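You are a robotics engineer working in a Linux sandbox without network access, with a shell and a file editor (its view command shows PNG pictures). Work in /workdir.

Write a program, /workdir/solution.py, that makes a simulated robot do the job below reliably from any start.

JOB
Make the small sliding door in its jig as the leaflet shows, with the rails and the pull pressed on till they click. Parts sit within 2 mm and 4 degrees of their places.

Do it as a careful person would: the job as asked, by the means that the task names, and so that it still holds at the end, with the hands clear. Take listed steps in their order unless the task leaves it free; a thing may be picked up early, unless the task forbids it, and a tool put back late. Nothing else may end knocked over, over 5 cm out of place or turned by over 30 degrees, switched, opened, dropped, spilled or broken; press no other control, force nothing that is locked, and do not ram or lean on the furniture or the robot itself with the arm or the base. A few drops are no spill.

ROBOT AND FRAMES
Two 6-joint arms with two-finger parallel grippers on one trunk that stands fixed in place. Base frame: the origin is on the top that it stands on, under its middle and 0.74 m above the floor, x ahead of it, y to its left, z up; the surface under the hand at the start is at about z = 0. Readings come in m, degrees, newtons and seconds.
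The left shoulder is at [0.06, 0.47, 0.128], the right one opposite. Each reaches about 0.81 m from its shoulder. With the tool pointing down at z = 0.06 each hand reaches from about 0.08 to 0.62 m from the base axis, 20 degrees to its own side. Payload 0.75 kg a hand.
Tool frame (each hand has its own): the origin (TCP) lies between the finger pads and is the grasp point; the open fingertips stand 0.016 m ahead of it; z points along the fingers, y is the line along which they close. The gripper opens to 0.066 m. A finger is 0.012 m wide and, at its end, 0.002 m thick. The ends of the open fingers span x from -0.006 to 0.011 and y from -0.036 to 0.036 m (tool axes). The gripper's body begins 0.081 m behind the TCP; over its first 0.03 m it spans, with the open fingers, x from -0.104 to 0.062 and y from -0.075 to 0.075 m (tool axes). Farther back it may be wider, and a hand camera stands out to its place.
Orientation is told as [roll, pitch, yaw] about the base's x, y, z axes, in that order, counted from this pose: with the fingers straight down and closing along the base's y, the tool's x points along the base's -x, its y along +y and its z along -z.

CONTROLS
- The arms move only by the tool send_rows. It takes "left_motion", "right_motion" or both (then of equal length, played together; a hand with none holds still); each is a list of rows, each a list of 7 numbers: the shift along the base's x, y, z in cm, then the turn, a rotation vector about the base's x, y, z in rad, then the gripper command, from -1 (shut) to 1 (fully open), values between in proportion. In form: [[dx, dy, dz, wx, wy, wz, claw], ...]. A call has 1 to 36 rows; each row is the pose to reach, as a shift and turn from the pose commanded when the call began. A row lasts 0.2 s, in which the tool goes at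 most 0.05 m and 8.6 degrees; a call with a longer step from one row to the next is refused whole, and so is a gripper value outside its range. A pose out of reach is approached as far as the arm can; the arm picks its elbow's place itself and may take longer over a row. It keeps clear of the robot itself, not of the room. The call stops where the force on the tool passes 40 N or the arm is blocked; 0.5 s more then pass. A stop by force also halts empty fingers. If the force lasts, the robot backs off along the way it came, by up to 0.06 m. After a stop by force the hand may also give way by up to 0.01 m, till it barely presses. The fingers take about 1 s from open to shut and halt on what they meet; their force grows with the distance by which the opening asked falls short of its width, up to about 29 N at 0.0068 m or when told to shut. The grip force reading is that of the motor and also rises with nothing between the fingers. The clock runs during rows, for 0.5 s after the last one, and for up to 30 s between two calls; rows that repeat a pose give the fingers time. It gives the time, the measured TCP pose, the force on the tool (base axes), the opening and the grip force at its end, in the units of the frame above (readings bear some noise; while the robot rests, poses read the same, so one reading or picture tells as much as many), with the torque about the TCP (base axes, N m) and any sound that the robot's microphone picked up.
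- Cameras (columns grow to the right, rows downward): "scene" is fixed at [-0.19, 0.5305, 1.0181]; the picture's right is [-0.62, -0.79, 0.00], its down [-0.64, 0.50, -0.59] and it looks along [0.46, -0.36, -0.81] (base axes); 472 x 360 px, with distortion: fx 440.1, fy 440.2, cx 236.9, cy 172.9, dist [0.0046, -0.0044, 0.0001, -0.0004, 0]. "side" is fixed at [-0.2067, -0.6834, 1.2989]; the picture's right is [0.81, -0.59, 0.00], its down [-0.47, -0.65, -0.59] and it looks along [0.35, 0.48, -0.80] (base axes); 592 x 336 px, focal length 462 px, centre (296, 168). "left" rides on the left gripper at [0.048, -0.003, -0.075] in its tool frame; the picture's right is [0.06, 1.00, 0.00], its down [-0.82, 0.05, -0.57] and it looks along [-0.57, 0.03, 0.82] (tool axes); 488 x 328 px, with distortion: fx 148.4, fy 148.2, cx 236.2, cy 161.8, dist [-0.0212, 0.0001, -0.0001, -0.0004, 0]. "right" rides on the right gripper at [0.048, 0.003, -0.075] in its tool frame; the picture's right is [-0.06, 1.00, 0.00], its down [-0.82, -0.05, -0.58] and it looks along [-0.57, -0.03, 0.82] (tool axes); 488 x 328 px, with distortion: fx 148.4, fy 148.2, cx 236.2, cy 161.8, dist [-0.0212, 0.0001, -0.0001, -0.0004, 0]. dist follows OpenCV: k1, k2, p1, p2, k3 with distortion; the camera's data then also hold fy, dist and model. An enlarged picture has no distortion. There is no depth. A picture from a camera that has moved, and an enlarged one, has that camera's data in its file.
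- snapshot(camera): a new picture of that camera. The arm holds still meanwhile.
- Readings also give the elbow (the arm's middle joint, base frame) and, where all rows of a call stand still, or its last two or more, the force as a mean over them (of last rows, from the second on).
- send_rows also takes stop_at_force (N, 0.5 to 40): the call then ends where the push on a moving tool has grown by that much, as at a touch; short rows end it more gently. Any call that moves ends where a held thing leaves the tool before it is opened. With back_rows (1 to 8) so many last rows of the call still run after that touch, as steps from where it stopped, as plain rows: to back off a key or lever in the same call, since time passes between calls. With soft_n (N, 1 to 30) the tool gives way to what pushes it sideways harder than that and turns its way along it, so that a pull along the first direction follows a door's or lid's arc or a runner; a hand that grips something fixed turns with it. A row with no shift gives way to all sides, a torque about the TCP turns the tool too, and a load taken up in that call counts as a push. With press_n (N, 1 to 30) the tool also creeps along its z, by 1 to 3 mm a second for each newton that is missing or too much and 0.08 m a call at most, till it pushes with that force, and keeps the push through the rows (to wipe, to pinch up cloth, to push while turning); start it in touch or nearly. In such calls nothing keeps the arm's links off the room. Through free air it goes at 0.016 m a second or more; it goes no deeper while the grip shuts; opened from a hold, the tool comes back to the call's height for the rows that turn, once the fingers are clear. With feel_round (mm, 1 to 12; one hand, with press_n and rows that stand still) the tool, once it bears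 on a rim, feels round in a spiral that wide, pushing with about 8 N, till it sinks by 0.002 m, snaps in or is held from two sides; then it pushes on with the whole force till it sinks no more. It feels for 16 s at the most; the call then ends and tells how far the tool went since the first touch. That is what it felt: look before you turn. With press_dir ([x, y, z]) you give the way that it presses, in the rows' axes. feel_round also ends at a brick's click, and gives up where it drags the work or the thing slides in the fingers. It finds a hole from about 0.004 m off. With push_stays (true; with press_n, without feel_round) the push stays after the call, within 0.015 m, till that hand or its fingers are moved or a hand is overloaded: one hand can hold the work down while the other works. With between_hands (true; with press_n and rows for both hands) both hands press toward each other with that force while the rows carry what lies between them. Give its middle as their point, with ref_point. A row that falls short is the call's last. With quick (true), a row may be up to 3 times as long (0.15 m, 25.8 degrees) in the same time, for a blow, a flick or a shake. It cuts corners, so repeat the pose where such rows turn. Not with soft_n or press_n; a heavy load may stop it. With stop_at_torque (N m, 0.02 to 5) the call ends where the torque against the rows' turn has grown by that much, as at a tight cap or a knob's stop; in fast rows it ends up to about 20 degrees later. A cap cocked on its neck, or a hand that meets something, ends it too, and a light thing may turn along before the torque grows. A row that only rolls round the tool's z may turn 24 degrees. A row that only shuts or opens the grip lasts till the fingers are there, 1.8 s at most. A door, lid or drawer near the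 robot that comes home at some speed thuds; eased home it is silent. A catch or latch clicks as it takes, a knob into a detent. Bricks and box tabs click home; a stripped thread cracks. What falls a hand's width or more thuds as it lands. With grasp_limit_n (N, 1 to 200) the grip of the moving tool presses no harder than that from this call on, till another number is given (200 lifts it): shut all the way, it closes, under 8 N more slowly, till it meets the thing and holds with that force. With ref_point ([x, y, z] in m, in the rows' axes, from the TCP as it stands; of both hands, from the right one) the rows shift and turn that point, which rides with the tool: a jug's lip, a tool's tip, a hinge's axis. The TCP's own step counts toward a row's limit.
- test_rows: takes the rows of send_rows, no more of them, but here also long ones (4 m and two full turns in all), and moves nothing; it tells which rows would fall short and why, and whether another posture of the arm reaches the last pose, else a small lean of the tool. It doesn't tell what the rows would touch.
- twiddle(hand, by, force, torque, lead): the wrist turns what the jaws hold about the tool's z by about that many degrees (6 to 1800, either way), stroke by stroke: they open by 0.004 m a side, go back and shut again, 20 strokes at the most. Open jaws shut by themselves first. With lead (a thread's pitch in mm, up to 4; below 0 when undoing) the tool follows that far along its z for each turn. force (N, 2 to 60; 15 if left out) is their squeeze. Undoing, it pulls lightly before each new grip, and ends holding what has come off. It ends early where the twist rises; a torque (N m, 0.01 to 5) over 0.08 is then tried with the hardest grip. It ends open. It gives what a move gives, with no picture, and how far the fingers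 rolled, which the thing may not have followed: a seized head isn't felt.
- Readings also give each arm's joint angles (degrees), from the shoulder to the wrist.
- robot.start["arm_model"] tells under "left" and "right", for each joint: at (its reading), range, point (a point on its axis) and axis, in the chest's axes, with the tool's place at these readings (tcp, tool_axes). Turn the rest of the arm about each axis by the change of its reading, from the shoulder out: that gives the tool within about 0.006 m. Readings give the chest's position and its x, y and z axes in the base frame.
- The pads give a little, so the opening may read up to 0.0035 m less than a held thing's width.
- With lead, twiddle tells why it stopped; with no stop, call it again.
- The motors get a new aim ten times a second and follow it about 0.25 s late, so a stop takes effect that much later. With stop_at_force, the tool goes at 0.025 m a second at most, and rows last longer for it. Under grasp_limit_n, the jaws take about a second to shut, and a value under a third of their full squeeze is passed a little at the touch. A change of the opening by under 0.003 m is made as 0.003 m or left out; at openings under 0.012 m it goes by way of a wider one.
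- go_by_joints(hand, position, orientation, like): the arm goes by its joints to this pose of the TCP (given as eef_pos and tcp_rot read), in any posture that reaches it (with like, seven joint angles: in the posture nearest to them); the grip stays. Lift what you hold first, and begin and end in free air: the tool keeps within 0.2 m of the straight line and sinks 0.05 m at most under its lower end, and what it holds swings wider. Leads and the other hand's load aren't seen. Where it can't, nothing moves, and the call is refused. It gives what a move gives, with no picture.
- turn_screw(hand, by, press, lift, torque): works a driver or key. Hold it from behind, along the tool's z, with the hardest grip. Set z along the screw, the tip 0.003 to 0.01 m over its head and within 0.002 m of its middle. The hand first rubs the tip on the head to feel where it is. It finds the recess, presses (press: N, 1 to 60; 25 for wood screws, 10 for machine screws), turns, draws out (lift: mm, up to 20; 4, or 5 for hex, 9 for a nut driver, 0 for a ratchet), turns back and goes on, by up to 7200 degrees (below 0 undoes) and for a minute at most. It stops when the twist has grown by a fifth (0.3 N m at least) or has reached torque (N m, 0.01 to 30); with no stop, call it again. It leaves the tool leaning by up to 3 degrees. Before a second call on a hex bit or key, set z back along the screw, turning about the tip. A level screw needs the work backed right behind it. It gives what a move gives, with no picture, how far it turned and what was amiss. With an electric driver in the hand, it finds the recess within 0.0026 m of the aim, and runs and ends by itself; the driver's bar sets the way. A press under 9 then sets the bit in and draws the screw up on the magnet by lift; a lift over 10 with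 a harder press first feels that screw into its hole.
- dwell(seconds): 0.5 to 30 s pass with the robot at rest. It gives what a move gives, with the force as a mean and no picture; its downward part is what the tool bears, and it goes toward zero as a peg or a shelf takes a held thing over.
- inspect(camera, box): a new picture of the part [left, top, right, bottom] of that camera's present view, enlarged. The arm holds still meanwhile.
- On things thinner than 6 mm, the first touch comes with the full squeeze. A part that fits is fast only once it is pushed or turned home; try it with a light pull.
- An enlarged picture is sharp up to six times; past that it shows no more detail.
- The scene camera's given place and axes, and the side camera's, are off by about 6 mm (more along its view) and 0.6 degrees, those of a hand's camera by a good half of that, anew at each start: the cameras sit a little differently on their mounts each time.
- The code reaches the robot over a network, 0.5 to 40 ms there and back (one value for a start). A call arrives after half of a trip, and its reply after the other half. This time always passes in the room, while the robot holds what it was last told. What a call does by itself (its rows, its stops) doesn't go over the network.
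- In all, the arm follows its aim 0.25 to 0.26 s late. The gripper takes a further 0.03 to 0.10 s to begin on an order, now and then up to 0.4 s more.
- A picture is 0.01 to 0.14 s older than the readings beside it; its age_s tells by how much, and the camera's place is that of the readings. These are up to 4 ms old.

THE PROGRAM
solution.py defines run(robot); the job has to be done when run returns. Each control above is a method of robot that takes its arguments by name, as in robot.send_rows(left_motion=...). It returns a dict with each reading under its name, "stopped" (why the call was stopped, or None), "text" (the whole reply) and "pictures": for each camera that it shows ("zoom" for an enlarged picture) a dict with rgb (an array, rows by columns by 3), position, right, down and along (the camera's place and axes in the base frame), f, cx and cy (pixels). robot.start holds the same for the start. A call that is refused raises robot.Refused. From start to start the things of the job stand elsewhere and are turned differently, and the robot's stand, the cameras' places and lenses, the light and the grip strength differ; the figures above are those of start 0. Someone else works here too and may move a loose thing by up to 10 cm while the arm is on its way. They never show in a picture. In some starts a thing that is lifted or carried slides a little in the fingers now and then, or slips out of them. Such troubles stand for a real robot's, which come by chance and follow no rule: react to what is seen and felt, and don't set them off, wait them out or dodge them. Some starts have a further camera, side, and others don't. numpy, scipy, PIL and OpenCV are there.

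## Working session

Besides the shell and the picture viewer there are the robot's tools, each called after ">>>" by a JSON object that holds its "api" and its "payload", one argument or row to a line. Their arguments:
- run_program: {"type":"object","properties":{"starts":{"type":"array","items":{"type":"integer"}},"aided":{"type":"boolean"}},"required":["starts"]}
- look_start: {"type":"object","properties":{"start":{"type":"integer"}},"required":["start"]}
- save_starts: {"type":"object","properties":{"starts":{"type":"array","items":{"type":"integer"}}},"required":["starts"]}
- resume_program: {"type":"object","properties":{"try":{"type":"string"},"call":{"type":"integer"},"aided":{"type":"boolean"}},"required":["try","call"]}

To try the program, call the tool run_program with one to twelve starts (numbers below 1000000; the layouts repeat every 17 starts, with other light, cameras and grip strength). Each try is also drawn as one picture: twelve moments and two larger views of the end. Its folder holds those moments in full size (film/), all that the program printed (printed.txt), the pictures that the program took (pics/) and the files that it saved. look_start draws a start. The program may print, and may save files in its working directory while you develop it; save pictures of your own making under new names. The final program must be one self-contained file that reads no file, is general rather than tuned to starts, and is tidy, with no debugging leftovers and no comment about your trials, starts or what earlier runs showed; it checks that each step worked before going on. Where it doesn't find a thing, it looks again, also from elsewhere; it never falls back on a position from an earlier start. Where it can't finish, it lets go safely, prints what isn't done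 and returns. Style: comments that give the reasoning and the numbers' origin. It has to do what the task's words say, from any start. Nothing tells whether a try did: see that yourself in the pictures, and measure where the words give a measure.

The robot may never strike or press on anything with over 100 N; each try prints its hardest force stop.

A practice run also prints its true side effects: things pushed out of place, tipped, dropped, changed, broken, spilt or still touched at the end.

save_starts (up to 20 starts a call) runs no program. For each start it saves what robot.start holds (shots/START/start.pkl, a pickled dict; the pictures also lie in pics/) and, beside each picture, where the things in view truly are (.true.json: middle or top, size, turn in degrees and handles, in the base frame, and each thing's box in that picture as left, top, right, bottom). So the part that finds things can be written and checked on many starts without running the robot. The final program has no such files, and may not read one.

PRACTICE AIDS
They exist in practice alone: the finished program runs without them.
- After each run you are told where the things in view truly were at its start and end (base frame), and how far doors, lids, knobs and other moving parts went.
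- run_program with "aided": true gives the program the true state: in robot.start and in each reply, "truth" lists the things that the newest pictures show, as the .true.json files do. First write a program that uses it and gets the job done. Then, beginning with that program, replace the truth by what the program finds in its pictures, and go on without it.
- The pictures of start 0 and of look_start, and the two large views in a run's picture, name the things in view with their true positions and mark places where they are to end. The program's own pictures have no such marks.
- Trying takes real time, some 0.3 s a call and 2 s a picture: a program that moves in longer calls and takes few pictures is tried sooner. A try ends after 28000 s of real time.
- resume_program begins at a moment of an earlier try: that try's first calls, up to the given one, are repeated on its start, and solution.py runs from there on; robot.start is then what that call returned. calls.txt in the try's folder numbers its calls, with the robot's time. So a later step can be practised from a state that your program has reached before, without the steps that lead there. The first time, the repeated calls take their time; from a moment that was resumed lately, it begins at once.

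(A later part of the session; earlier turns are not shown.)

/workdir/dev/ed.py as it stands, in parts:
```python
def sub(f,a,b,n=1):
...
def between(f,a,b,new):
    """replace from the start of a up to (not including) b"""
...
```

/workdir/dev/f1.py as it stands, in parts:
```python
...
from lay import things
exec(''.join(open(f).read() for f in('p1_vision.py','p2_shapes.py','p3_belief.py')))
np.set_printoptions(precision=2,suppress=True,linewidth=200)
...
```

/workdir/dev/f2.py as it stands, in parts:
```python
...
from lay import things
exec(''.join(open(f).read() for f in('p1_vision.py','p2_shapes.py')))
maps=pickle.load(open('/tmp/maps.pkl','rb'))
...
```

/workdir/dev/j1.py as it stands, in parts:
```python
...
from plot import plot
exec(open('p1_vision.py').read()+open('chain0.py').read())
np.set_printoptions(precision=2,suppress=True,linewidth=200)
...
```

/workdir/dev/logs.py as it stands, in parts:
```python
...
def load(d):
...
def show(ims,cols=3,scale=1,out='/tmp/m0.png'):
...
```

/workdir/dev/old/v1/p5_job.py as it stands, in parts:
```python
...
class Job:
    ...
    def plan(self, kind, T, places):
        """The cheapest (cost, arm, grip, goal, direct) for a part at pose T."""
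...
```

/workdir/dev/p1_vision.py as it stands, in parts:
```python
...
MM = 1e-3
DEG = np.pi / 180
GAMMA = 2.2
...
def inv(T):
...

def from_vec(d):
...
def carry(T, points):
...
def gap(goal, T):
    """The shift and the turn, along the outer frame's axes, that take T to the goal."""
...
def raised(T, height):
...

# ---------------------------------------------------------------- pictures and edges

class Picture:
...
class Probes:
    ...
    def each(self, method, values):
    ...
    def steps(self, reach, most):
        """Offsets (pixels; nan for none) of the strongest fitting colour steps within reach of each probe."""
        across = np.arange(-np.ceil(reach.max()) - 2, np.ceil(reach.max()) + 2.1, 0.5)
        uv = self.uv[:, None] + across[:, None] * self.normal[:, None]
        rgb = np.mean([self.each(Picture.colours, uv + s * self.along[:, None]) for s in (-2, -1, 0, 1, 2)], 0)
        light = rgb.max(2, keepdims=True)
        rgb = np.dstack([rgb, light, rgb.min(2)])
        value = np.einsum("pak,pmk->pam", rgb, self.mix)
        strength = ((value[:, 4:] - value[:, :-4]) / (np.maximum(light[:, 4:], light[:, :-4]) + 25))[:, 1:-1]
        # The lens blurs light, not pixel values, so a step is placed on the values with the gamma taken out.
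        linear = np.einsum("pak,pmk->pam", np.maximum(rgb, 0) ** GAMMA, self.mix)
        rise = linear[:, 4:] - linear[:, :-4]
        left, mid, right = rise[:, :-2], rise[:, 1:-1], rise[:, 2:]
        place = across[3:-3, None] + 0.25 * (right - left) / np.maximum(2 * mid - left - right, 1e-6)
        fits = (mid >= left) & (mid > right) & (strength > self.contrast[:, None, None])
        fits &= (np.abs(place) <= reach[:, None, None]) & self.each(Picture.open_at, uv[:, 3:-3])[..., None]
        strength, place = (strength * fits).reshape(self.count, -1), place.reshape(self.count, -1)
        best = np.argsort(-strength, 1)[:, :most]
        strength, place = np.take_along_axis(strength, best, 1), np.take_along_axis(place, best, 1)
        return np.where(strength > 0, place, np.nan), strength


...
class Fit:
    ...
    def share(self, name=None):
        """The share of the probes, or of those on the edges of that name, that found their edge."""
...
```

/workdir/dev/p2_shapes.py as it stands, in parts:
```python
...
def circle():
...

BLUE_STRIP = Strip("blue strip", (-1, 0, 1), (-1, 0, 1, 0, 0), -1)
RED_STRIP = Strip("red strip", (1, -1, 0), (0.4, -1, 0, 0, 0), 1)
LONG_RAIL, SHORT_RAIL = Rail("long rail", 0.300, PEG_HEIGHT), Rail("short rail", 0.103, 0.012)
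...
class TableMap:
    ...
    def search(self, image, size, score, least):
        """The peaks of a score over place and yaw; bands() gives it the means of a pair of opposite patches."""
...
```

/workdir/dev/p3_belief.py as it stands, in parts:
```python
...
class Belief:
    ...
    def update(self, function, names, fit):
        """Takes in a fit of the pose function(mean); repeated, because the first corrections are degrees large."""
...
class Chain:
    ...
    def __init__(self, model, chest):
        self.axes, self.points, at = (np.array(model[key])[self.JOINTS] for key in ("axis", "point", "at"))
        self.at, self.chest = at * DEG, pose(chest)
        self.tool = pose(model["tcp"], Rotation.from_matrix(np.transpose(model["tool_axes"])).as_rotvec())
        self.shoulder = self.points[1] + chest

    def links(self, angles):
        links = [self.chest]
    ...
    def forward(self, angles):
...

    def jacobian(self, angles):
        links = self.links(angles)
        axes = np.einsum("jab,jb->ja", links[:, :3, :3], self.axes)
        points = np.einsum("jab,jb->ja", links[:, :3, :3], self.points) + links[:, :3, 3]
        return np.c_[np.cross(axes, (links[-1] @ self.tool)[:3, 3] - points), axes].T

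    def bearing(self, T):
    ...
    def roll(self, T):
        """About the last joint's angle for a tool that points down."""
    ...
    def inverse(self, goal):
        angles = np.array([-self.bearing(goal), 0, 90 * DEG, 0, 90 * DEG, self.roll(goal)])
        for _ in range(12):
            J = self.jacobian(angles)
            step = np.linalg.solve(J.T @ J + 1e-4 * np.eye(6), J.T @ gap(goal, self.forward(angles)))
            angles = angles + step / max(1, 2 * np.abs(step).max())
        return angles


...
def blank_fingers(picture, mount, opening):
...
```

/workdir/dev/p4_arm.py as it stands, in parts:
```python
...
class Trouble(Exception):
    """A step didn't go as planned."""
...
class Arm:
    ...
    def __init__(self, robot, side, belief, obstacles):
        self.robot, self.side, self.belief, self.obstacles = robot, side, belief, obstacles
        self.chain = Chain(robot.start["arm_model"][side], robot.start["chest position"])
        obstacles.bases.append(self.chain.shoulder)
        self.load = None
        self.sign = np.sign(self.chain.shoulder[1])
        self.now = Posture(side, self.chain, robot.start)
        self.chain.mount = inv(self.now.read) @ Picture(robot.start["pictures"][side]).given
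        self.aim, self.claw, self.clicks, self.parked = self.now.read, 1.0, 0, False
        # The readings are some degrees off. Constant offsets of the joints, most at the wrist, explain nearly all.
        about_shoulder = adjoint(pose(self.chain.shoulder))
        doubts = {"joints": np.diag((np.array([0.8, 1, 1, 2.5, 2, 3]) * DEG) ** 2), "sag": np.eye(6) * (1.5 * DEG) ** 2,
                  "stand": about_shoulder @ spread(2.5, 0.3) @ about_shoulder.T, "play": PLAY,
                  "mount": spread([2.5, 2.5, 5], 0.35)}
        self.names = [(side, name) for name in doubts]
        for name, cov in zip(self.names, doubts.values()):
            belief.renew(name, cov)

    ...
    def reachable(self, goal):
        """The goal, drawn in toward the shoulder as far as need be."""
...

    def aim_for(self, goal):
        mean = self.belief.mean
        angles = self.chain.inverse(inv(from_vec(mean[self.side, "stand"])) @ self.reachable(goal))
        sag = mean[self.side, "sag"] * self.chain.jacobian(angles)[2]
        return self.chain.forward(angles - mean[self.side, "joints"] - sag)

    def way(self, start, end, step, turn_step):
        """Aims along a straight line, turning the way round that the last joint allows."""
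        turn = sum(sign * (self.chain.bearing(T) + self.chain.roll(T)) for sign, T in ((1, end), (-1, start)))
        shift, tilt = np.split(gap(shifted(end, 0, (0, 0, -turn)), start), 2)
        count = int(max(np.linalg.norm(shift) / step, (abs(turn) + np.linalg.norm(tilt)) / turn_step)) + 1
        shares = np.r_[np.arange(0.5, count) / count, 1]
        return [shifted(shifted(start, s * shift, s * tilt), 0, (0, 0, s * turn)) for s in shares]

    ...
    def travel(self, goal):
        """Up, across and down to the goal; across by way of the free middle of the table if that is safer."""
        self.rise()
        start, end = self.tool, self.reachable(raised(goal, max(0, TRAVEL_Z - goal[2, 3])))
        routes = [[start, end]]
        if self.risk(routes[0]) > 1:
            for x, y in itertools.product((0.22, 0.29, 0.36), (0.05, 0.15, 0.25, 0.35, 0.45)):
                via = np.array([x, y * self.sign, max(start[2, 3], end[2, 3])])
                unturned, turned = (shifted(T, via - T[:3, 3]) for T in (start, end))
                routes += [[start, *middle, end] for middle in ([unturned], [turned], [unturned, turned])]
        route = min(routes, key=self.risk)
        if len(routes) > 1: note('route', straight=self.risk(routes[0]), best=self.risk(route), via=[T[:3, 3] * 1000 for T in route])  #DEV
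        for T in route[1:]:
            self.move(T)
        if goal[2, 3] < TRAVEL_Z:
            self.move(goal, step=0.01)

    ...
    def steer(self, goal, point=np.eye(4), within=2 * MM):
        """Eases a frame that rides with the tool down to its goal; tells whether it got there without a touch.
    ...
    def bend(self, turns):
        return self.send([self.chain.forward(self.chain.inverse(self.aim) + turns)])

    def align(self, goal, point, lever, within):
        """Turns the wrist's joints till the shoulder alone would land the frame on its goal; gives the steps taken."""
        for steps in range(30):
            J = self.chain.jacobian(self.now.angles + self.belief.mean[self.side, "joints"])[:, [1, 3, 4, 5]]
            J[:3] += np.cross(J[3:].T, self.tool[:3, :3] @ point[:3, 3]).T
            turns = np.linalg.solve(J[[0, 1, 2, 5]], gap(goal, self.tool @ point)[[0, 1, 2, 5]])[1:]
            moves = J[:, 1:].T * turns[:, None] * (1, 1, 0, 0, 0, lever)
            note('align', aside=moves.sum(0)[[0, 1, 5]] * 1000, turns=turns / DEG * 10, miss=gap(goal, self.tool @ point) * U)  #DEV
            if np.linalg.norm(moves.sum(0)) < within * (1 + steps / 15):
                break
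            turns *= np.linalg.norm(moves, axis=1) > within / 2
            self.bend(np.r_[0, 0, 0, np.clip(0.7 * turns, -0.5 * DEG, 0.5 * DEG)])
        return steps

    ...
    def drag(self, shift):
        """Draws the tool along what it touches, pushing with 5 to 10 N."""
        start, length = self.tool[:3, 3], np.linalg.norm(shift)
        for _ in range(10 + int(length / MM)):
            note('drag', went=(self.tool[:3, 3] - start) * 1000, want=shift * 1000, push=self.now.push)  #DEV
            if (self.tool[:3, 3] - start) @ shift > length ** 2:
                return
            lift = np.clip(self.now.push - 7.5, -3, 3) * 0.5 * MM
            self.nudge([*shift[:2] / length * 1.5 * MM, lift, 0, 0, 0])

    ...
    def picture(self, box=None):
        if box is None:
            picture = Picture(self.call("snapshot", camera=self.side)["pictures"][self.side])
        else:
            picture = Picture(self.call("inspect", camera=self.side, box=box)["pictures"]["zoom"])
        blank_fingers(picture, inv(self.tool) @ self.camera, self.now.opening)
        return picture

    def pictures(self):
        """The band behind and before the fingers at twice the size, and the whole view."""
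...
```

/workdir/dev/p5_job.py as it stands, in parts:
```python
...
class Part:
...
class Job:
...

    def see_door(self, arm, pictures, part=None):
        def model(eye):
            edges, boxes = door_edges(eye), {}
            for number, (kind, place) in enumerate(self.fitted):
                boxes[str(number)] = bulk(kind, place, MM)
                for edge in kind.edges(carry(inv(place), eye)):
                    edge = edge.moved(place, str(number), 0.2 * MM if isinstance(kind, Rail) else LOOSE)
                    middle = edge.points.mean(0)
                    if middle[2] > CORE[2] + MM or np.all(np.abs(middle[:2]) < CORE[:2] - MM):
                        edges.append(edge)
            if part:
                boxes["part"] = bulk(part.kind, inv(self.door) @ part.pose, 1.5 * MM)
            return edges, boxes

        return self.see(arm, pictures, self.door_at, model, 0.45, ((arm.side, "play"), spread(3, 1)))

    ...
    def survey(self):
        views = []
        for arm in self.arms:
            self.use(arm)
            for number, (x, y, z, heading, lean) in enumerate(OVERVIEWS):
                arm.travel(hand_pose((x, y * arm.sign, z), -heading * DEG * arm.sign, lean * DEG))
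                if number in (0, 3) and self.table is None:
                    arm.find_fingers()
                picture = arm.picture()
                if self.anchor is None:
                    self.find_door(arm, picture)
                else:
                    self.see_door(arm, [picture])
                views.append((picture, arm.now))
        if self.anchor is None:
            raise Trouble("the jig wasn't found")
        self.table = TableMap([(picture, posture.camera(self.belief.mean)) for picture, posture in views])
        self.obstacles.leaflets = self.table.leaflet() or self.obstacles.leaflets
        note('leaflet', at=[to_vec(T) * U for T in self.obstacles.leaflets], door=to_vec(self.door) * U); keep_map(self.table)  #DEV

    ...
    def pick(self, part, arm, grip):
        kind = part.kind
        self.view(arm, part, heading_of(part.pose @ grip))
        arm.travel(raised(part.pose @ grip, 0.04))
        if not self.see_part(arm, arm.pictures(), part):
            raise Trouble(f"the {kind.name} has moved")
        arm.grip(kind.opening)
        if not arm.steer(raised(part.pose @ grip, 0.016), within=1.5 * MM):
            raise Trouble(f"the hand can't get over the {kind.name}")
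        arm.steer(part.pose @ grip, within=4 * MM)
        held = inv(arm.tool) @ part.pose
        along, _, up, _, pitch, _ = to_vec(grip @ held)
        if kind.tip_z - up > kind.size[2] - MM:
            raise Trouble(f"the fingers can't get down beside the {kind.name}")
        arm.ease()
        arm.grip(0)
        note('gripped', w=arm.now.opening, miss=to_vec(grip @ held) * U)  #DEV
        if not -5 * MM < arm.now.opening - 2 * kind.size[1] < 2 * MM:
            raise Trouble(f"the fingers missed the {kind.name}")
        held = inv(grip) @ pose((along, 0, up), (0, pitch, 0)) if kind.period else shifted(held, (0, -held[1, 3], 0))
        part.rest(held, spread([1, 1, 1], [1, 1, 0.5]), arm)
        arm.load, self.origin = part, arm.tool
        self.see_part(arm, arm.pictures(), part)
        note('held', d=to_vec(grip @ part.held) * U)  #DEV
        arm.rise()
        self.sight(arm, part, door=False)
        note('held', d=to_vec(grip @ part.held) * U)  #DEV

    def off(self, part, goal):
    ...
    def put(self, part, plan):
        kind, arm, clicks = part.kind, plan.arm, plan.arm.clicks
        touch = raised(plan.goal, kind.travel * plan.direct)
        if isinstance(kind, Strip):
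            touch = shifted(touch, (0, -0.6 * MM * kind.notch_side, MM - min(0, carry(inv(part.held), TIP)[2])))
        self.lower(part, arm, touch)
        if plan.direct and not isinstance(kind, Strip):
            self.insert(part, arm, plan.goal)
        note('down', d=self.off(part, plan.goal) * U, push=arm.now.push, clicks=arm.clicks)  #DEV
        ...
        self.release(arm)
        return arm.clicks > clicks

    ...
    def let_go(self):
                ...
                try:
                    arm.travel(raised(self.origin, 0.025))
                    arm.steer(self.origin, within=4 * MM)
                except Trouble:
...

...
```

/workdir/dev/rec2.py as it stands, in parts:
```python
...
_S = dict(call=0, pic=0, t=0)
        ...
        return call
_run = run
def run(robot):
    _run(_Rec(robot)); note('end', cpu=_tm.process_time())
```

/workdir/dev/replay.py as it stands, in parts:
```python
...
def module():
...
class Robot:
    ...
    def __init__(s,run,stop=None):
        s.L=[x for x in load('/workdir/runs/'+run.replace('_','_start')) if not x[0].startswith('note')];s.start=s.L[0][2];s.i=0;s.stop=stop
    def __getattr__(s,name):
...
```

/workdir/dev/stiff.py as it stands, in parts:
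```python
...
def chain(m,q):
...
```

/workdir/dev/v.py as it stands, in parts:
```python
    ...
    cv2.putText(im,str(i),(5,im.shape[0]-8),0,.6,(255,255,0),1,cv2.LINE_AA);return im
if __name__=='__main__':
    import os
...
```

View /tmp/m0.png

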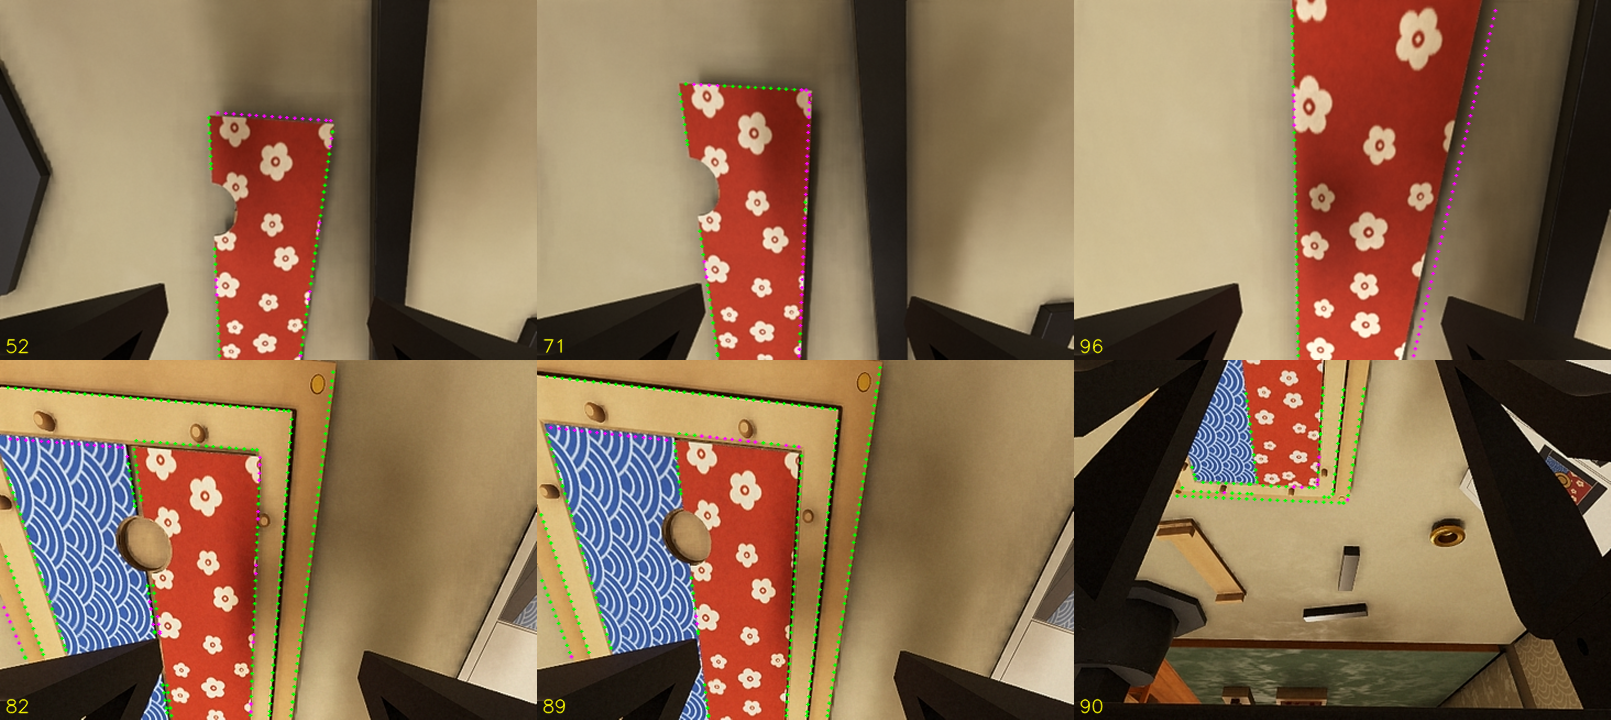

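```bash
cd /workdir/dev; python - <<'E'
from ed import *
f='p3_belief.py'
sub(f,"        self.shoulder = self.points[1] + chest\n","        self.shoulder = self.points[1] + chest\n        self.sign = np.sign(self.shoulder[1])  # the right arm is the left one's mirror image\n")
sub(f,"np.array([-self.bearing(goal), 0, 90 * DEG, 0, 90 * DEG, self.roll(goal)])","np.array([-self.sign * self.bearing(goal), 0, 90 * DEG, 0, 90 * DEG, self.sign * self.roll(goal)])")
f='p4_arm.py'
sub(f,"        self.sign = np.sign(self.chain.shoulder[1])\n","")
sub(f,"y * self.sign","y * self.chain.sign")
between(f,"    def aim_for(self","    def way(",'''    def aim_for(self, goal):
        """The reading at which the tool would truly be at the goal."""
        mean = self.belief.mean
        goal = inv(from_vec(mean[self.side, "stand"])) @ self.reachable(goal)
        angles = self.chain.inverse(goal)
        errors = mean[self.side, "joints"] + mean[self.side, "sag"] * self.chain.jacobian(angles)[2]
        return self.chain.swing(angles, -errors) @ goal

''')
sub(f,"self.chain.forward(self.chain.inverse(self.aim) + turns)","self.chain.swing(self.now.angles, turns) @ self.aim")
sub('p3_belief.py',"    def jacobian(self",'''    def swing(self, angles, turns):
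        """The motion, in the base frame, that these turns of the joints give the hand."""
        return self.forward(angles + turns) @ inv(self.forward(angles))

    def jacobian(self''')
sub(f,'''            turns *= np.linalg.norm(moves, axis=1) > within / 2
''','''            if np.linalg.norm(gap(self.now.read, self.aim)[:2] - lag) > 0.01:
                raise Trouble(f"the {self.side} hand is caught on something")
            turns *= np.linalg.norm(moves, axis=1) > within / 2
''')
sub(f,'''        for steps in range(30):
            J =''','''        lag = gap(self.now.read, self.aim)[:2]
        for steps in range(30):
            J =''')
sub(f,"for _ in range(10 + int(length / MM)):","for _ in range(5 + int(length / (1.5 * MM))):")
sub('p1_vision.py','''np.maximum(rgb, 0) ** GAMMA, self.mix)''','''np.maximum(rgb, 0) ** GAMMA, self.mix * np.abs(self.mix) ** (GAMMA - 1))''')
f='p2_shapes.py'
sub(f,"(-1, 0, 1), (-1, 0, 1, 0, 0)","(-1, 0, 1), (-0.75, 0, 1, 0, 0)")
sub(f,"(0.4, -1, 0, 0, 0)","(1, -1.25, 0, 0, 0)")
f='p5_job.py'
sub(f,"arm.sign","arm.chain.sign",0)
sub(f,"arm.load, self.origin = part, arm.tool","arm.load, self.origin = part, part.pose")
sub(f,'''                    arm.travel(raised(self.origin, 0.025))
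                    arm.steer(self.origin, within=4 * MM)''','''                    arm.travel(raised(self.origin, 0.025) @ inv(arm.load.held))
                    arm.steer(self.origin, arm.load.held, 4 * MM)''')
sub(f,'''        if plan.direct and not isinstance(kind, Strip):
            self.insert''','''        if isinstance(kind, Strip):
            arm.align(self.door @ raised(touch, self.off(part, touch)[2]), part.held, kind.size[0], 0.6 * MM)
        elif plan.direct:
            self.insert''')
sub(f,"kind.notch_side, MM - min(0,","kind.notch_side, 2 * MM - min(0,")
sub('rec2.py',"_run = run\n",'''def _wrap(name):
    f = getattr(Job, name)
    def g(s, arm, pictures, part=None):
        n = arm.now
        _pk.dump(('note:state', dict(name=name, pic=_S['pic'], n=len(pictures), side=arm.side, now={k: v for k, v in vars(n).items() if k != 'chain'}, mean=dict(s.belief.mean), cov=s.belief.cov,
                  anchor=s.anchor, fitted=[(k.name, T) for k, T in s.fitted], part=part and (part.kind.name, part.anchor, bool(part.holder))), None), _f)
        return f(s, arm, pictures, part)
    setattr(Job, name, g)
_wrap('see_door'); _wrap('see_part')
_run = run
''')
E
cat > refit.py <<'E'
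"""python refit.py [kind-filter] RUNS... : refits recorded states with the present code"""
import sys,collections
from replay import *
def states(m,run):
    L=load('/workdir/runs/'+run.replace('_','_start'));P=[None]+[list(r['pictures'].values())[0] for n,k,r in L if n in('snapshot','inspect')]
    class R: start=L[0][2];Refused=Exception
    j=m.Job(R);K={k.name:k for k in m.KINDS}
    for n,k,r in L:
        if n!='note:state': continue
        arm=[a for a in j.arms if a.side==k['side']][0];vars(arm.now).update(k['now']);j.anchor=k['anchor'];j.fitted=[(K[a],T) for a,T in k['fitted']]
        part=None
        if k['part']: part=m.Part(j.belief,K[k['part'][0]],k['part'][1],np.eye(6));part.holder=arm if k['part'][2] else None
        j.belief.mean,j.belief.cov=dict(k['mean']),k['cov'].copy()
        def pics():
            ps=[m.Picture(P[i]) for i in range(k['pic']-k['n']+1,k['pic']+1)]
            for p in ps: m.blank_fingers(p,m.inv(arm.tool)@arm.camera,arm.now.opening)
            return ps
        label=(f"door{len(j.fitted)}" if k['name']=='see_door' else k['part'][0].split()[0]+('-held' if k['part'][2] else ''))
        yield label,k,j,arm,part,pics
def picture_of(m,fit,n,s=1):
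    p=fit.probes;im=cv2.resize(p.pictures[n].rgb.astype(np.uint8),None,fx=s,fy=s,interpolation=cv2.INTER_CUBIC);uv=p.each(m.Picture.project,m.carry(fit.T,p.points))
    for q,h in zip(uv[p.source==n],fit.hit[p.source==n]): cv2.circle(im,tuple((((q+.5)*s-.5)*16).astype(int).tolist()),18,(0,255,0) if h else (255,0,255),-1,cv2.LINE_AA,4)
    return im
if __name__=='__main__':
    import re
    m=module();got={};m.note=lambda name,fit=None,**kw:got.update(fit=fit,**kw)
    S=collections.defaultdict(list);worst=[]
    for run in sys.argv[2:]:
        for label,k,j,arm,part,pics in states(m,run):
            if not re.search(sys.argv[1],label): continue
            getattr(j,k['name'])(arm,pics(),part);f=got['fit'];S[label].append((round(f.share(),2),run,k['pic']))
            if hasattr(f,'probes') and f.share()>0.05:
                n=max(np.unique(f.probes.source),key=lambda n:(~f.hit[f.probes.source==n]).sum());im=picture_of(m,f,n);im=cv2.resize(im,(520,350),interpolation=cv2.INTER_AREA)
                cv2.putText(im,f'{run} p{k["pic"]} {label} {f.share():.2f}',(5,340),0,.5,(255,255,0),1,cv2.LINE_AA)
                worst=[w for w in worst if w[2]!=(run,label) or w[0]<f.share()]
                if all(w[2]!=(run,label) for w in worst): worst=sorted(worst+[(f.share(),im,(run,label))],key=lambda w:w[0])[:6]
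    for l,v in sorted(S.items()):
        s=np.array([x[0] for x in v]);print(l,len(v),'median %.2f p10 %.2f'%(np.median(s),np.percentile(s,10)),*[f'{a}:{b}:p{c}' for a,b,c in sorted(v)[:4]])
    if os.path.exists('/tmp/m0.png'): os.remove('/tmp/m0.png')
    show([w[1] for w in worst],3)
E
bash build.sh; cd ..; K='TROUBLE|DONE|light|felt|down|pressed|snap|plan' N=200 W=120 ./L 013_2 | tail -36 | grep -v plan
```

```text
1418 ../solution.py
c456 p185 TROUBLE why=the red strip isn't where it was seen
c485 p198 TROUBLE why=no red strip was found within reach
c702 p245 DONE kind=red strip
c772 p266 TEXT text=heard: snap
c772 p266 light d=[0.8 -0.5 0.2 0.8 -1.3 0.0] push=8.113 clicks=1
c772 p266 down d=[0.8 -0.5 0.2 0.8 -1.3 0.0] push=8.113 clicks=1
c781 p266 DONE kind=long rail
c868 p290 light d=[-0.6 -1.8 7.6 0.3 0.1 -0.2] push=14.52 clicks=1
c877 p290 felt d=[1.8 -0.9 2.3 -0.1 1.3 -0.1] push=5.357 clicks=1
c886 p290 TEXT text=heard: snap
c886 p290 down d=[1.7 -1.0 1.1 0.1 0.9 -0.1] push=15.7 clicks=2
c896 p290 DONE kind=long rail
c970 p311 light d=[0.2 -1.2 7.3 -0.4 0.2 -0.0] push=12.1 clicks=0
c975 p311 felt d=[0.3 0.1 -0.9 -0.8 -0.1 -0.3] push=3.852 clicks=1
c975 p311 down d=[0.3 0.1 -0.9 -0.8 -0.1 -0.3] push=3.852 clicks=1
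c978 p311 DONE kind=short rail
c1074 p335 down d=[-0.9 -0.2 0.4 -0.2 -0.4 -0.1] push=-1.102 clicks=1
c1164 p362 light d=[0.2 0.6 9.0 -1.5 -1.9 -0.1] push=14.36 clicks=2
c1170 p362 felt d=[0.3 0.3 1.3 -1.6 -2.6 0.0] push=1.851 clicks=3
c1170 p362 down d=[0.3 0.3 1.3 -1.6 -2.6 0.0] push=1.851 clicks=3
c1173 p362 DONE kind=short rail
c1211 p374 TROUBLE why=the pull slipped out of the fingers
c1328 p420 down d=[-0.7 -1.8 -0.8 0.3 -2.0 0.2] push=0.2715 clicks=1
c1440 p456 light d=[0.7 0.2 5.4 0.8 0.1 -0.2] push=3.009 clicks=3
c1443 p459 down d=[0.5 0.3 5.4 1.0 0.5 -0.1] push=3.009 clicks=3
c1491 p466 TEXT text=heard: snap
c1491 p466 pressed at=[2.2 1.0 4.6] push=18
c1504 p466 DONE kind=pull
```

>>> {"api": "run_program", "payload": {
  "starts": [7,0,11,12]
}}

```text
start 7: the program ran to its end; ended at 1297 s after 1535 calls; force stops 0; side effects: none; picture: runs/014_start7/film.png
truly, at the start (base frame, m): red blossom strip middle [0.235, 0.401, 0.018], turned -95.0 degrees; blue wave strip middle [0.222, -0.251, 0.018], turned -92.0 degrees; long black rail middle [0.107, 0.168, 0.006], turned 74.0 degrees; short black rail middle [0.339, -0.147, 0.006], turned -151.0 degrees; long black rail middle [0.499, 0.413, 0.006], turned -146.0 degrees; short black rail middle [0.429, -0.189, 0.006], turned 9.0 degrees; brass pull middle [0.096, -0.171, 0.007], turned 68.0 degrees
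truly, at the end (base frame, m): red blossom strip middle [0.31, 0.071, 0.016], turned -90.0 degrees; blue wave strip middle [0.253, 0.071, 0.016], turned -90.0 degrees; long black rail middle [0.22, 0.071, 0.024], turned 90.0 degrees; short black rail middle [0.282, -0.069, 0.024], turned -90.0 degrees; long black rail middle [0.344, 0.071, 0.024], turned 90.0 degrees; short black rail middle [0.282, 0.211, 0.024], turned 90.0 degrees; brass pull middle [0.282, 0.166, 0.015], turned 85.0 degrees; strip rest middle [0.235, 0.401, 0.008], turned -97.0 degrees; strip rest middle [0.222, -0.251, 0.008], turned -91.0 degrees
long rail: the long rail won't go down into its place
pull: the pull slipped out of the fingers
pull: the pull isn't in the fingers as it should be
pull: no pull was found within reach
pull: the fingers missed the pull

start 0: the program ran to its end; ended at 1212 s after 1580 calls; force stops 0; side effects: none; picture: runs/014_start0/film.png
truly, at the start (base frame, m): red blossom strip middle [0.253, 0.328, 0.018], turned -88.0 degrees; blue wave strip middle [0.198, -0.308, 0.018], turned -79.0 degrees; long black rail middle [0.123, 0.178, 0.006], turned 68.0 degrees; short black rail middle [0.384, -0.308, 0.006], turned -180.0 degrees; long black rail middle [0.433, 0.416, 0.006], turned 82.0 degrees; short black rail middle [0.377, -0.455, 0.006], turned 107.0 degrees; brass pull middle [0.49, -0.205, 0.007], turned -133.0 degrees; strip rest middle [0.198, -0.308, 0.008], turned -78.0 degrees
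truly, at the end (base frame, m): red blossom strip middle [0.308, 0.021, 0.016], turned -90.0 degrees; blue wave strip middle [0.252, 0.021, 0.016], turned -90.0 degrees; long black rail middle [0.342, 0.021, 0.024], turned 90.0 degrees; short black rail middle [0.28, -0.119, 0.024], turned -90.0 degrees; long black rail middle [0.218, 0.021, 0.024], turned 90.0 degrees; short black rail middle [0.28, 0.161, 0.024], turned -90.0 degrees; brass pull middle [0.28, 0.116, 0.015], turned -100.0 degrees; strip rest middle [0.252, 0.328, 0.008], turned -90.0 degrees; strip rest middle [0.198, -0.308, 0.008], turned -78.0 degrees
long rail: the long rail isn't where it was seen
pull: the pull isn't in the fingers as it should be

start 11: the program ran to its end; ended at 1291 s after 1427 calls; force stops 0; side effects: none; picture: runs/014_start11/film.png
truly, at the start (base frame, m): red blossom strip middle [0.109, 0.189, 0.018], turned -96.0 degrees; blue wave strip middle [0.222, -0.366, 0.018], turned -91.0 degrees; long black rail middle [0.282, 0.307, 0.006], turned -91.0 degrees; short black rail middle [0.34, -0.395, 0.006], turned -81.0 degrees; long black rail middle [0.414, 0.223, 0.006], turned -98.0 degrees; short black rail middle [0.062, -0.203, 0.006], turned -161.0 degrees; brass pull middle [0.502, -0.273, 0.007], turned 37.0 degrees; sliding door core middle [0.281, -0.03, 0.015], turned -90.0 degrees; door leaflet middle [0.62, 0.001, 0.133], turned -90.0 degrees; strip rest middle [0.222, -0.366, 0.008], turned -89.0 degrees
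truly, at the end (base frame, m): red blossom strip middle [0.31, -0.028, 0.016], turned -90.0 degrees; blue wave strip middle [0.253, -0.029, 0.016], turned -90.0 degrees; long black rail middle [0.343, -0.029, 0.024], turned 90.0 degrees; short black rail middle [0.282, -0.169, 0.024], turned -90.0 degrees; long black rail middle [0.219, -0.029, 0.024], turned 90.0 degrees; short black rail middle [0.281, 0.111, 0.024], turned -90.0 degrees; brass pull middle [0.281, 0.066, 0.015], turned 55.0 degrees; strip rest middle [0.222, -0.366, 0.008], turned -89.0 degrees; strip rest middle [0.109, 0.189, 0.008], turned -98.0 degrees
long rail: the fingers missed the long rail
long rail: the long rail has moved
long rail: the fingers missed the long rail
long rail: the fingers missed the long rail
long rail: no long rail was found within reach
pull: the pull slipped out of the fingers

start 12: the program ran to its end; ended at 1126 s after 1338 calls; force stops 0; side effects: none; picture: runs/014_start12/film.png
truly, at the start (base frame, m): red blossom strip middle [0.225, 0.326, 0.018], turned -88.0 degrees; blue wave strip middle [0.266, -0.359, 0.018], turned -95.0 degrees; long black rail middle [0.303, 0.35, 0.006], turned -85.0 degrees; short black rail middle [0.104, -0.028, 0.006], turned -175.0 degrees; long black rail middle [0.093, 0.246, 0.006], turned -113.0 degrees; short black rail middle [0.419, -0.428, 0.006], turned -27.0 degrees; brass pull middle [0.058, -0.286, 0.007], turned 7.0 degrees
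truly, at the end (base frame, m): red blossom strip middle [0.308, -0.029, 0.016], turned -90.0 degrees; blue wave strip middle [0.251, -0.03, 0.016], turned -90.0 degrees; long black rail middle [0.218, -0.029, 0.024], turned -90.0 degrees; short black rail middle [0.28, 0.111, 0.024], turned -90.0 degrees; long black rail middle [0.342, -0.029, 0.024], turned -90.0 degrees; short black rail middle [0.28, -0.169, 0.024], turned 90.0 degrees; brass pull middle [0.28, 0.066, 0.015], turned -13.0 degrees; strip rest middle [0.266, -0.359, 0.008], turned -94.0 degrees; strip rest middle [0.225, 0.326, 0.008], turned -90.0 degrees
blue strip: the blue strip slipped out of the fingers
long rail: the long rail won't go down into its place
long rail: the fingers missed the long rail
pull: the pull isn't where it was seen
```

```bash
cd /workdir; ls; ls dev; wc -l dev/p*.py; cat dev/p1_vision.py
```

```text
L
__pycache__
dev
mont.py
pics
runs
shots
solution.py
start0
summ.py
arm0.py
arm1.py
base.py
build.sh
chain0.py
door0.py
door1.py
ed.py
exp.py
f1.py
f2.py
fine.py
fing.py
fing2.py
fing3.py
geo0.py
j1.py
j2.py
lay.py
logs.py
old
p1_vision.py
p2_shapes.py
p3_belief.py
p4_arm.py
p5_job.py
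plot.py
rec.py
rec2.py
refit.py
replay.py
stiff.py
v.py
v1.py
v2.py
z.py
zchk.py
  277 dev/p1_vision.py
  219 dev/p2_shapes.py
  164 dev/p3_belief.py
  266 dev/p4_arm.py
  435 dev/p5_job.py
   12 dev/plot.py
 1373 total
import itertools
from collections import namedtuple

import cv2
import numpy as np
from scipy.spatial.transform import Rotation

MM = 1e-3
DEG = np.pi / 180
GAMMA = 2.2


# ---------------------------------------------------------------- poses (4 x 4 matrices)

def pose(place=(0, 0, 0), turn=(0, 0, 0)):
    """The pose with this place and this rotation vector."""
    T = np.eye(4)
    T[:3, :3] = cv2.Rodrigues(np.array(turn, float))[0]
    T[:3, 3] = place
    return T


def flat(x, y, z=0.0, yaw=0.0):
    return pose((x, y, z), (0, 0, yaw))


def inv(T):
    out = np.eye(4)
    out[:3, :3] = T[:3, :3].T
    out[:3, 3] = -out[:3, :3] @ T[:3, 3]
    return out


def from_vec(d):
    return pose(d[:3], d[3:])


def to_vec(T):
    return np.r_[T[:3, 3], Rotation.from_matrix(T[:3, :3]).as_rotvec()]


def carry(T, points):
    return np.asarray(points, float) @ T[:3, :3].T + T[:3, 3]


def gap(goal, T):
    """The shift and the turn, along the outer frame's axes, that take T to the goal."""
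    return np.r_[goal[:3, 3] - T[:3, 3], to_vec(goal @ inv(T))[3:]]


def shifted(T, shift, turn=(0, 0, 0)):
    """T shifted, and turned about its own origin, along the outer frame's axes."""
    out = pose(turn=turn) @ T
    out[:3, 3] = T[:3, 3] + shift
    return out


def raised(T, height):
    return shifted(T, (0, 0, height))


def yaw_of(T):
    return np.arctan2(T[1, 0], T[0, 0])


def wrap(angle, period=2 * np.pi):
    return (angle + period / 2) % period - period / 2


def adjoint(T):
    """Re-expresses a small motion given in frame T in the frame that T is given in."""
    R, (x, y, z) = T[:3, :3], T[:3, 3]
    out = np.kron(np.eye(2), R)
    out[:3, 3:] = np.array([[0, -z, y], [z, 0, -x], [-y, x, 0]]) @ R
    return out


def spread(mm, degrees):
    """Covariance of a pose; each argument is one deviation or three."""
    return np.diag(np.r_[np.ones(3) * mm * MM, np.ones(3) * degrees * DEG] ** 2)


# ---------------------------------------------------------------- pictures and edges

class Picture:
    def __init__(self, data):
        self.rgb = np.asarray(data["rgb"], np.float32)
        self.size = np.array(self.rgb.shape[1::-1])
        self.f = np.array([data["f"], data.get("fy", data["f"])])
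        self.centre = np.array([data["cx"], data["cy"]]) - 0.5  # counted from the first pixel's middle
        self.dist = np.array(data.get("dist", np.zeros(5)), float)
        self.given = np.eye(4)
        self.given[:3, :3] = Rotation.from_matrix(np.c_[data["right"], data["down"], data["along"]]).as_matrix()
        self.given[:3, 3] = data["position"]
        self.blind = np.zeros(self.rgb.shape[:2], np.uint8)

    def project(self, points):
        """Pixels of points given in the camera's frame."""
        xy = points[..., :2] / np.maximum(points[..., 2:], 1e-3)
        k1, k2, p1, p2, _ = self.dist
        x, y = np.clip(xy[..., 0], -3, 3), np.clip(xy[..., 1], -3, 3)
        r2 = np.minimum(x * x + y * y, 9.0)  # the lens formula folds back far outside the picture
        skew = np.stack([2 * p1 * x * y + p2 * (r2 + 2 * x * x), p1 * (r2 + 2 * y * y) + 2 * p2 * x * y], -1)
        return (xy * (1 + k1 * r2 + k2 * r2 * r2)[..., None] + skew) * self.f + self.centre

    def open_at(self, uv):
        col, row = np.moveaxis(np.clip(np.rint(uv), 0, self.size - 1).astype(int), -1, 0)
        return self.blind[row, col] == 0

    def shows(self, points):
        uv = self.project(points)
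        return (points[..., 2] > 0.01) & np.all((uv >= 3) & (uv <= self.size - 4), -1) & self.open_at(uv)

    def colours(self, uv):
        uv = np.asarray(uv, np.float32)
        rows = uv.reshape(len(uv), -1, 2)
        got = cv2.remap(self.rgb, rows, None, cv2.INTER_CUBIC, borderMode=cv2.BORDER_REPLICATE)
        return got.reshape(*uv.shape[:-1], 3)


class Edge:
    """A line on a body across which a mix of (red, green, blue, greatest, least) rises toward `side`.

    Of two mixes either may show it. `slack` is how far the real line may lie from this one.
    """

    def __init__(self, name, points, side, mix, contrast, slack=0.1 * MM):
        self.name, self.points, self.contrast, self.slack = name, np.asarray(points, float), contrast, slack
        self.side = np.broadcast_to(np.asarray(side, float), self.points.shape)
        self.mix = np.broadcast_to(mix, (2, 5))

    def moved(self, T, name, slack):
        return Edge(name, carry(T, self.points), self.side @ T[:3, :3].T, self.mix, self.contrast, slack)


def line(a, b):
    return np.linspace(a, b, max(8, int(np.linalg.norm(np.subtract(b, a)) / (0.5 * MM))))


def hidden(points, eye, boxes):
    """Which points one of the boxes (pose, half sizes, as backdrop too) hides from the eye."""
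    out = np.zeros(len(points), bool)
    for T, half, as_backdrop in boxes:
        start = carry(inv(T), points)
        way = carry(inv(T), eye) - start + 1e-12
        a, b = (-half - start) / way, (half - start) / way
        enter, leave = np.minimum(a, b).max(1), np.maximum(a, b).min(1)
        out |= (enter < leave) & (enter < 1) & ((leave > 0) | as_backdrop)
    return out


class Probes:
    """Short search lines across a body's edges, about every 7 pixels, for the body at pose T in the camera.

    The pictures share one viewpoint; each stretch of an edge is probed in the first one that shows it.
    """

    def __init__(self, pictures, T, edges, boxes):
        self.pictures, rows = pictures, []
        for number, edge in enumerate(edges):
            seen = carry(T, edge.points)
            left = ~hidden(edge.points, inv(T)[:3, 3], [box for name, box in boxes.items() if name != edge.name])
            for source, picture in enumerate(pictures):
                uv, shown = picture.project(seen), left & picture.shows(seen)
                run = np.r_[0, np.cumsum(np.linalg.norm(np.diff(uv, axis=0), axis=1))]
                index = np.flatnonzero(shown & (run > 3) & (run < run[-1] - 3))  # corners are blurred
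                index = index[np.unique(run[index] // 7, return_index=True)[1]]
                rows += [(source, number, edge.points[i], edge.side[i], uv[i + 1] - uv[i - 1]) for i in index]
                left &= ~shown
        self.count = len(rows)
        if not rows:
            return
        rows.sort(key=lambda row: row[0])
        self.source, number, self.points, side, along = (np.array(column) for column in zip(*rows))
        self.stretch = number * len(pictures) + self.source
        self.names, self.mix, self.contrast, slack = (np.array([getattr(edges[i], key) for i in number])
                                                      for key in ("name", "mix", "contrast", "slack"))
        self.slack = slack * np.array([p.f[0] for p in pictures])[self.source] / carry(T, self.points)[:, 2]
        self.uv = self.each(Picture.project, carry(T, self.points))
        self.along = along / np.linalg.norm(along, axis=1, keepdims=True)
        self.normal = self.along @ np.array([[0.0, 1], [-1, 0]])
        self.normal *= np.where(self.offsets(T, 1e-4 * side) < 0, -1, 1)[:, None]
        self.slope = np.stack([self.offsets(T @ from_vec(1e-5 * d)) * 1e5 for d in np.eye(6)], 1)

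    def each(self, method, values):
        return np.concatenate([method(self.pictures[n], values[self.source == n]) for n in np.unique(self.source)])

    def offsets(self, T, shift=0.0):
        return np.sum((self.each(Picture.project, carry(T, self.points + shift)) - self.uv) * self.normal, 1)

    def steps(self, reach, most):
        """Offsets (pixels; nan for none) of the strongest fitting colour steps within reach of each probe."""
        across = np.arange(-np.ceil(reach.max()) - 2, np.ceil(reach.max()) + 2.1, 0.5)
        uv = self.uv[:, None] + across[:, None] * self.normal[:, None]
        rgb = np.mean([self.each(Picture.colours, uv + s * self.along[:, None]) for s in (-2, -1, 0, 1, 2)], 0)
        light = rgb.max(2, keepdims=True)
        rgb = np.dstack([rgb, light, rgb.min(2)])
        value = np.einsum("pak,pmk->pam", rgb, self.mix)
        strength = ((value[:, 4:] - value[:, :-4]) / (np.maximum(light[:, 4:], light[:, :-4]) + 25))[:, 1:-1]
        # The lens blurs light, not pixel values, so a step is placed on the values with the gamma taken out.
        linear = np.einsum("pak,pmk->pam", np.maximum(rgb, 0) ** GAMMA, self.mix * np.abs(self.mix) ** (GAMMA - 1))
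        rise = linear[:, 4:] - linear[:, :-4]
        left, mid, right = rise[:, :-2], rise[:, 1:-1], rise[:, 2:]
        place = across[3:-3, None] + 0.25 * (right - left) / np.maximum(2 * mid - left - right, 1e-6)
        fits = (mid >= left) & (mid > right) & (strength > self.contrast[:, None, None])
        fits &= (np.abs(place) <= reach[:, None, None]) & self.each(Picture.open_at, uv[:, 3:-3])[..., None]
        strength, place = (strength * fits).reshape(self.count, -1), place.reshape(self.count, -1)
        best = np.argsort(-strength, 1)[:, :most]
        strength, place = np.take_along_axis(strength, best, 1), np.take_along_axis(place, best, 1)
        return np.where(strength > 0, place, np.nan), strength


def consensus(probes, mean, cov, noise):
    """The small motion that lays most probes on colour steps: a beam search, one Kalman update per probe."""
    deviation = np.sqrt(np.einsum("pi,ij,pj->p", probes.slope, cov, probes.slope))
    places, strengths = probes.steps(np.clip(3 * deviation + np.abs(probes.slope @ mean) + 2, 3, 60), 6)
    order = np.random.default_rng(0).permutation(probes.count)
    rank = np.array([np.sum(probes.stretch[order[:k]] == probes.stretch[i]) for k, i in enumerate(order)])
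    means, covs, scores = mean[None], cov[None], np.zeros(1)
    for i in order[np.argsort(rank, kind="stable")][:70]:  # the edges take turns, so short ones count too
        found = ~np.isnan(places[i])
        if not found.any():
            continue
        gain = covs @ probes.slope[i]
        variance = gain @ probes.slope[i] + noise ** 2 + probes.slack[i] ** 2
        miss = places[i, found] - (means @ probes.slope[i])[:, None]
        odds = 3.5 + 0.7 * np.log(strengths[i, found] / probes.contrast[i]).clip(0, 1.5)
        odds = odds - 0.5 * (miss ** 2 / variance[:, None] + np.log(variance)[:, None])
        table = scores[:, None] + np.c_[np.zeros(len(scores)), odds]
        parent, choice = np.unravel_index(np.argsort(-table, axis=None)[:150], table.shape)
        share = ((choice > 0) / variance[parent])[:, None] * gain[parent]
        means = means[parent] + share * miss[parent, choice - 1][:, None]
        covs = covs[parent] - share[:, :, None] * gain[parent][:, None]
        scores = table[parent, choice]
    return means[0]


class Fit:
    """A body's pose T in the camera's frame, from its edges and an expected pose with covariance cov.

    model(eye) gives the edges and the hiding boxes for an eye point, all in the body's frame. The pictures' own
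    evidence is kept as weighted equations `slope @ motion = miss` about T.
    """

    def __init__(self, pictures, model, expected, cov):
        self.T, self.hit, self.names = expected, np.zeros(1, bool), np.array([""])
        for noise in (1.5, 1.0, 0.7, None, None):
            probes = Probes(pictures, self.T, *model(inv(self.T)[:3, 3]))
            if probes.count < 8:
                return
            mean = to_vec(inv(self.T) @ expected)
            motion = consensus(probes, mean, cov, noise) if noise else self.polish(probes, mean, cov)
            self.T = self.T @ from_vec(motion)

    def share(self, name=None):
        """The share of the probes, or of those on the edges of that name, that found their edge."""
        hit = self.hit if name is None else self.hit[self.names == name]
        return hit.sum() / max(len(hit), 1)

    def polish(self, probes, mean, cov):
        near = np.hypot(1, 2 * probes.slack)  # pixels within which a step counts as the edge
        places = probes.steps(1 + near, 1)[0][:, 0]
        seen, places = ~np.isnan(places), np.nan_to_num(places)
        # Blur and shade shift a whole edge at once, so an edge counts as 4 readings at most,
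        # each good to 0.25 pixel and the edge's slack.
        trust = np.minimum(1, 4 / np.maximum(np.bincount(probes.stretch, seen), 1))[probes.stretch]
        trust = trust / (0.25 ** 2 + probes.slack ** 2)
        prior, motion = np.linalg.inv(cov), np.zeros(6)
        for width in (1.0, 0.8, 0.6, 0.6):
            weight = seen * trust / (1 + ((places - probes.slope @ motion) / (width * near)) ** 4)
            motion = np.linalg.solve(prior + (probes.slope.T * weight) @ probes.slope,
                                     prior @ mean + probes.slope.T @ (weight * places))
        miss = places - probes.slope @ motion
        self.slope, self.miss = probes.slope * np.sqrt(weight)[:, None], miss * np.sqrt(weight)
        self.hit, self.names = seen & (np.abs(miss) < near), probes.names
        self.probes = probes  #DEV
        return motion
```

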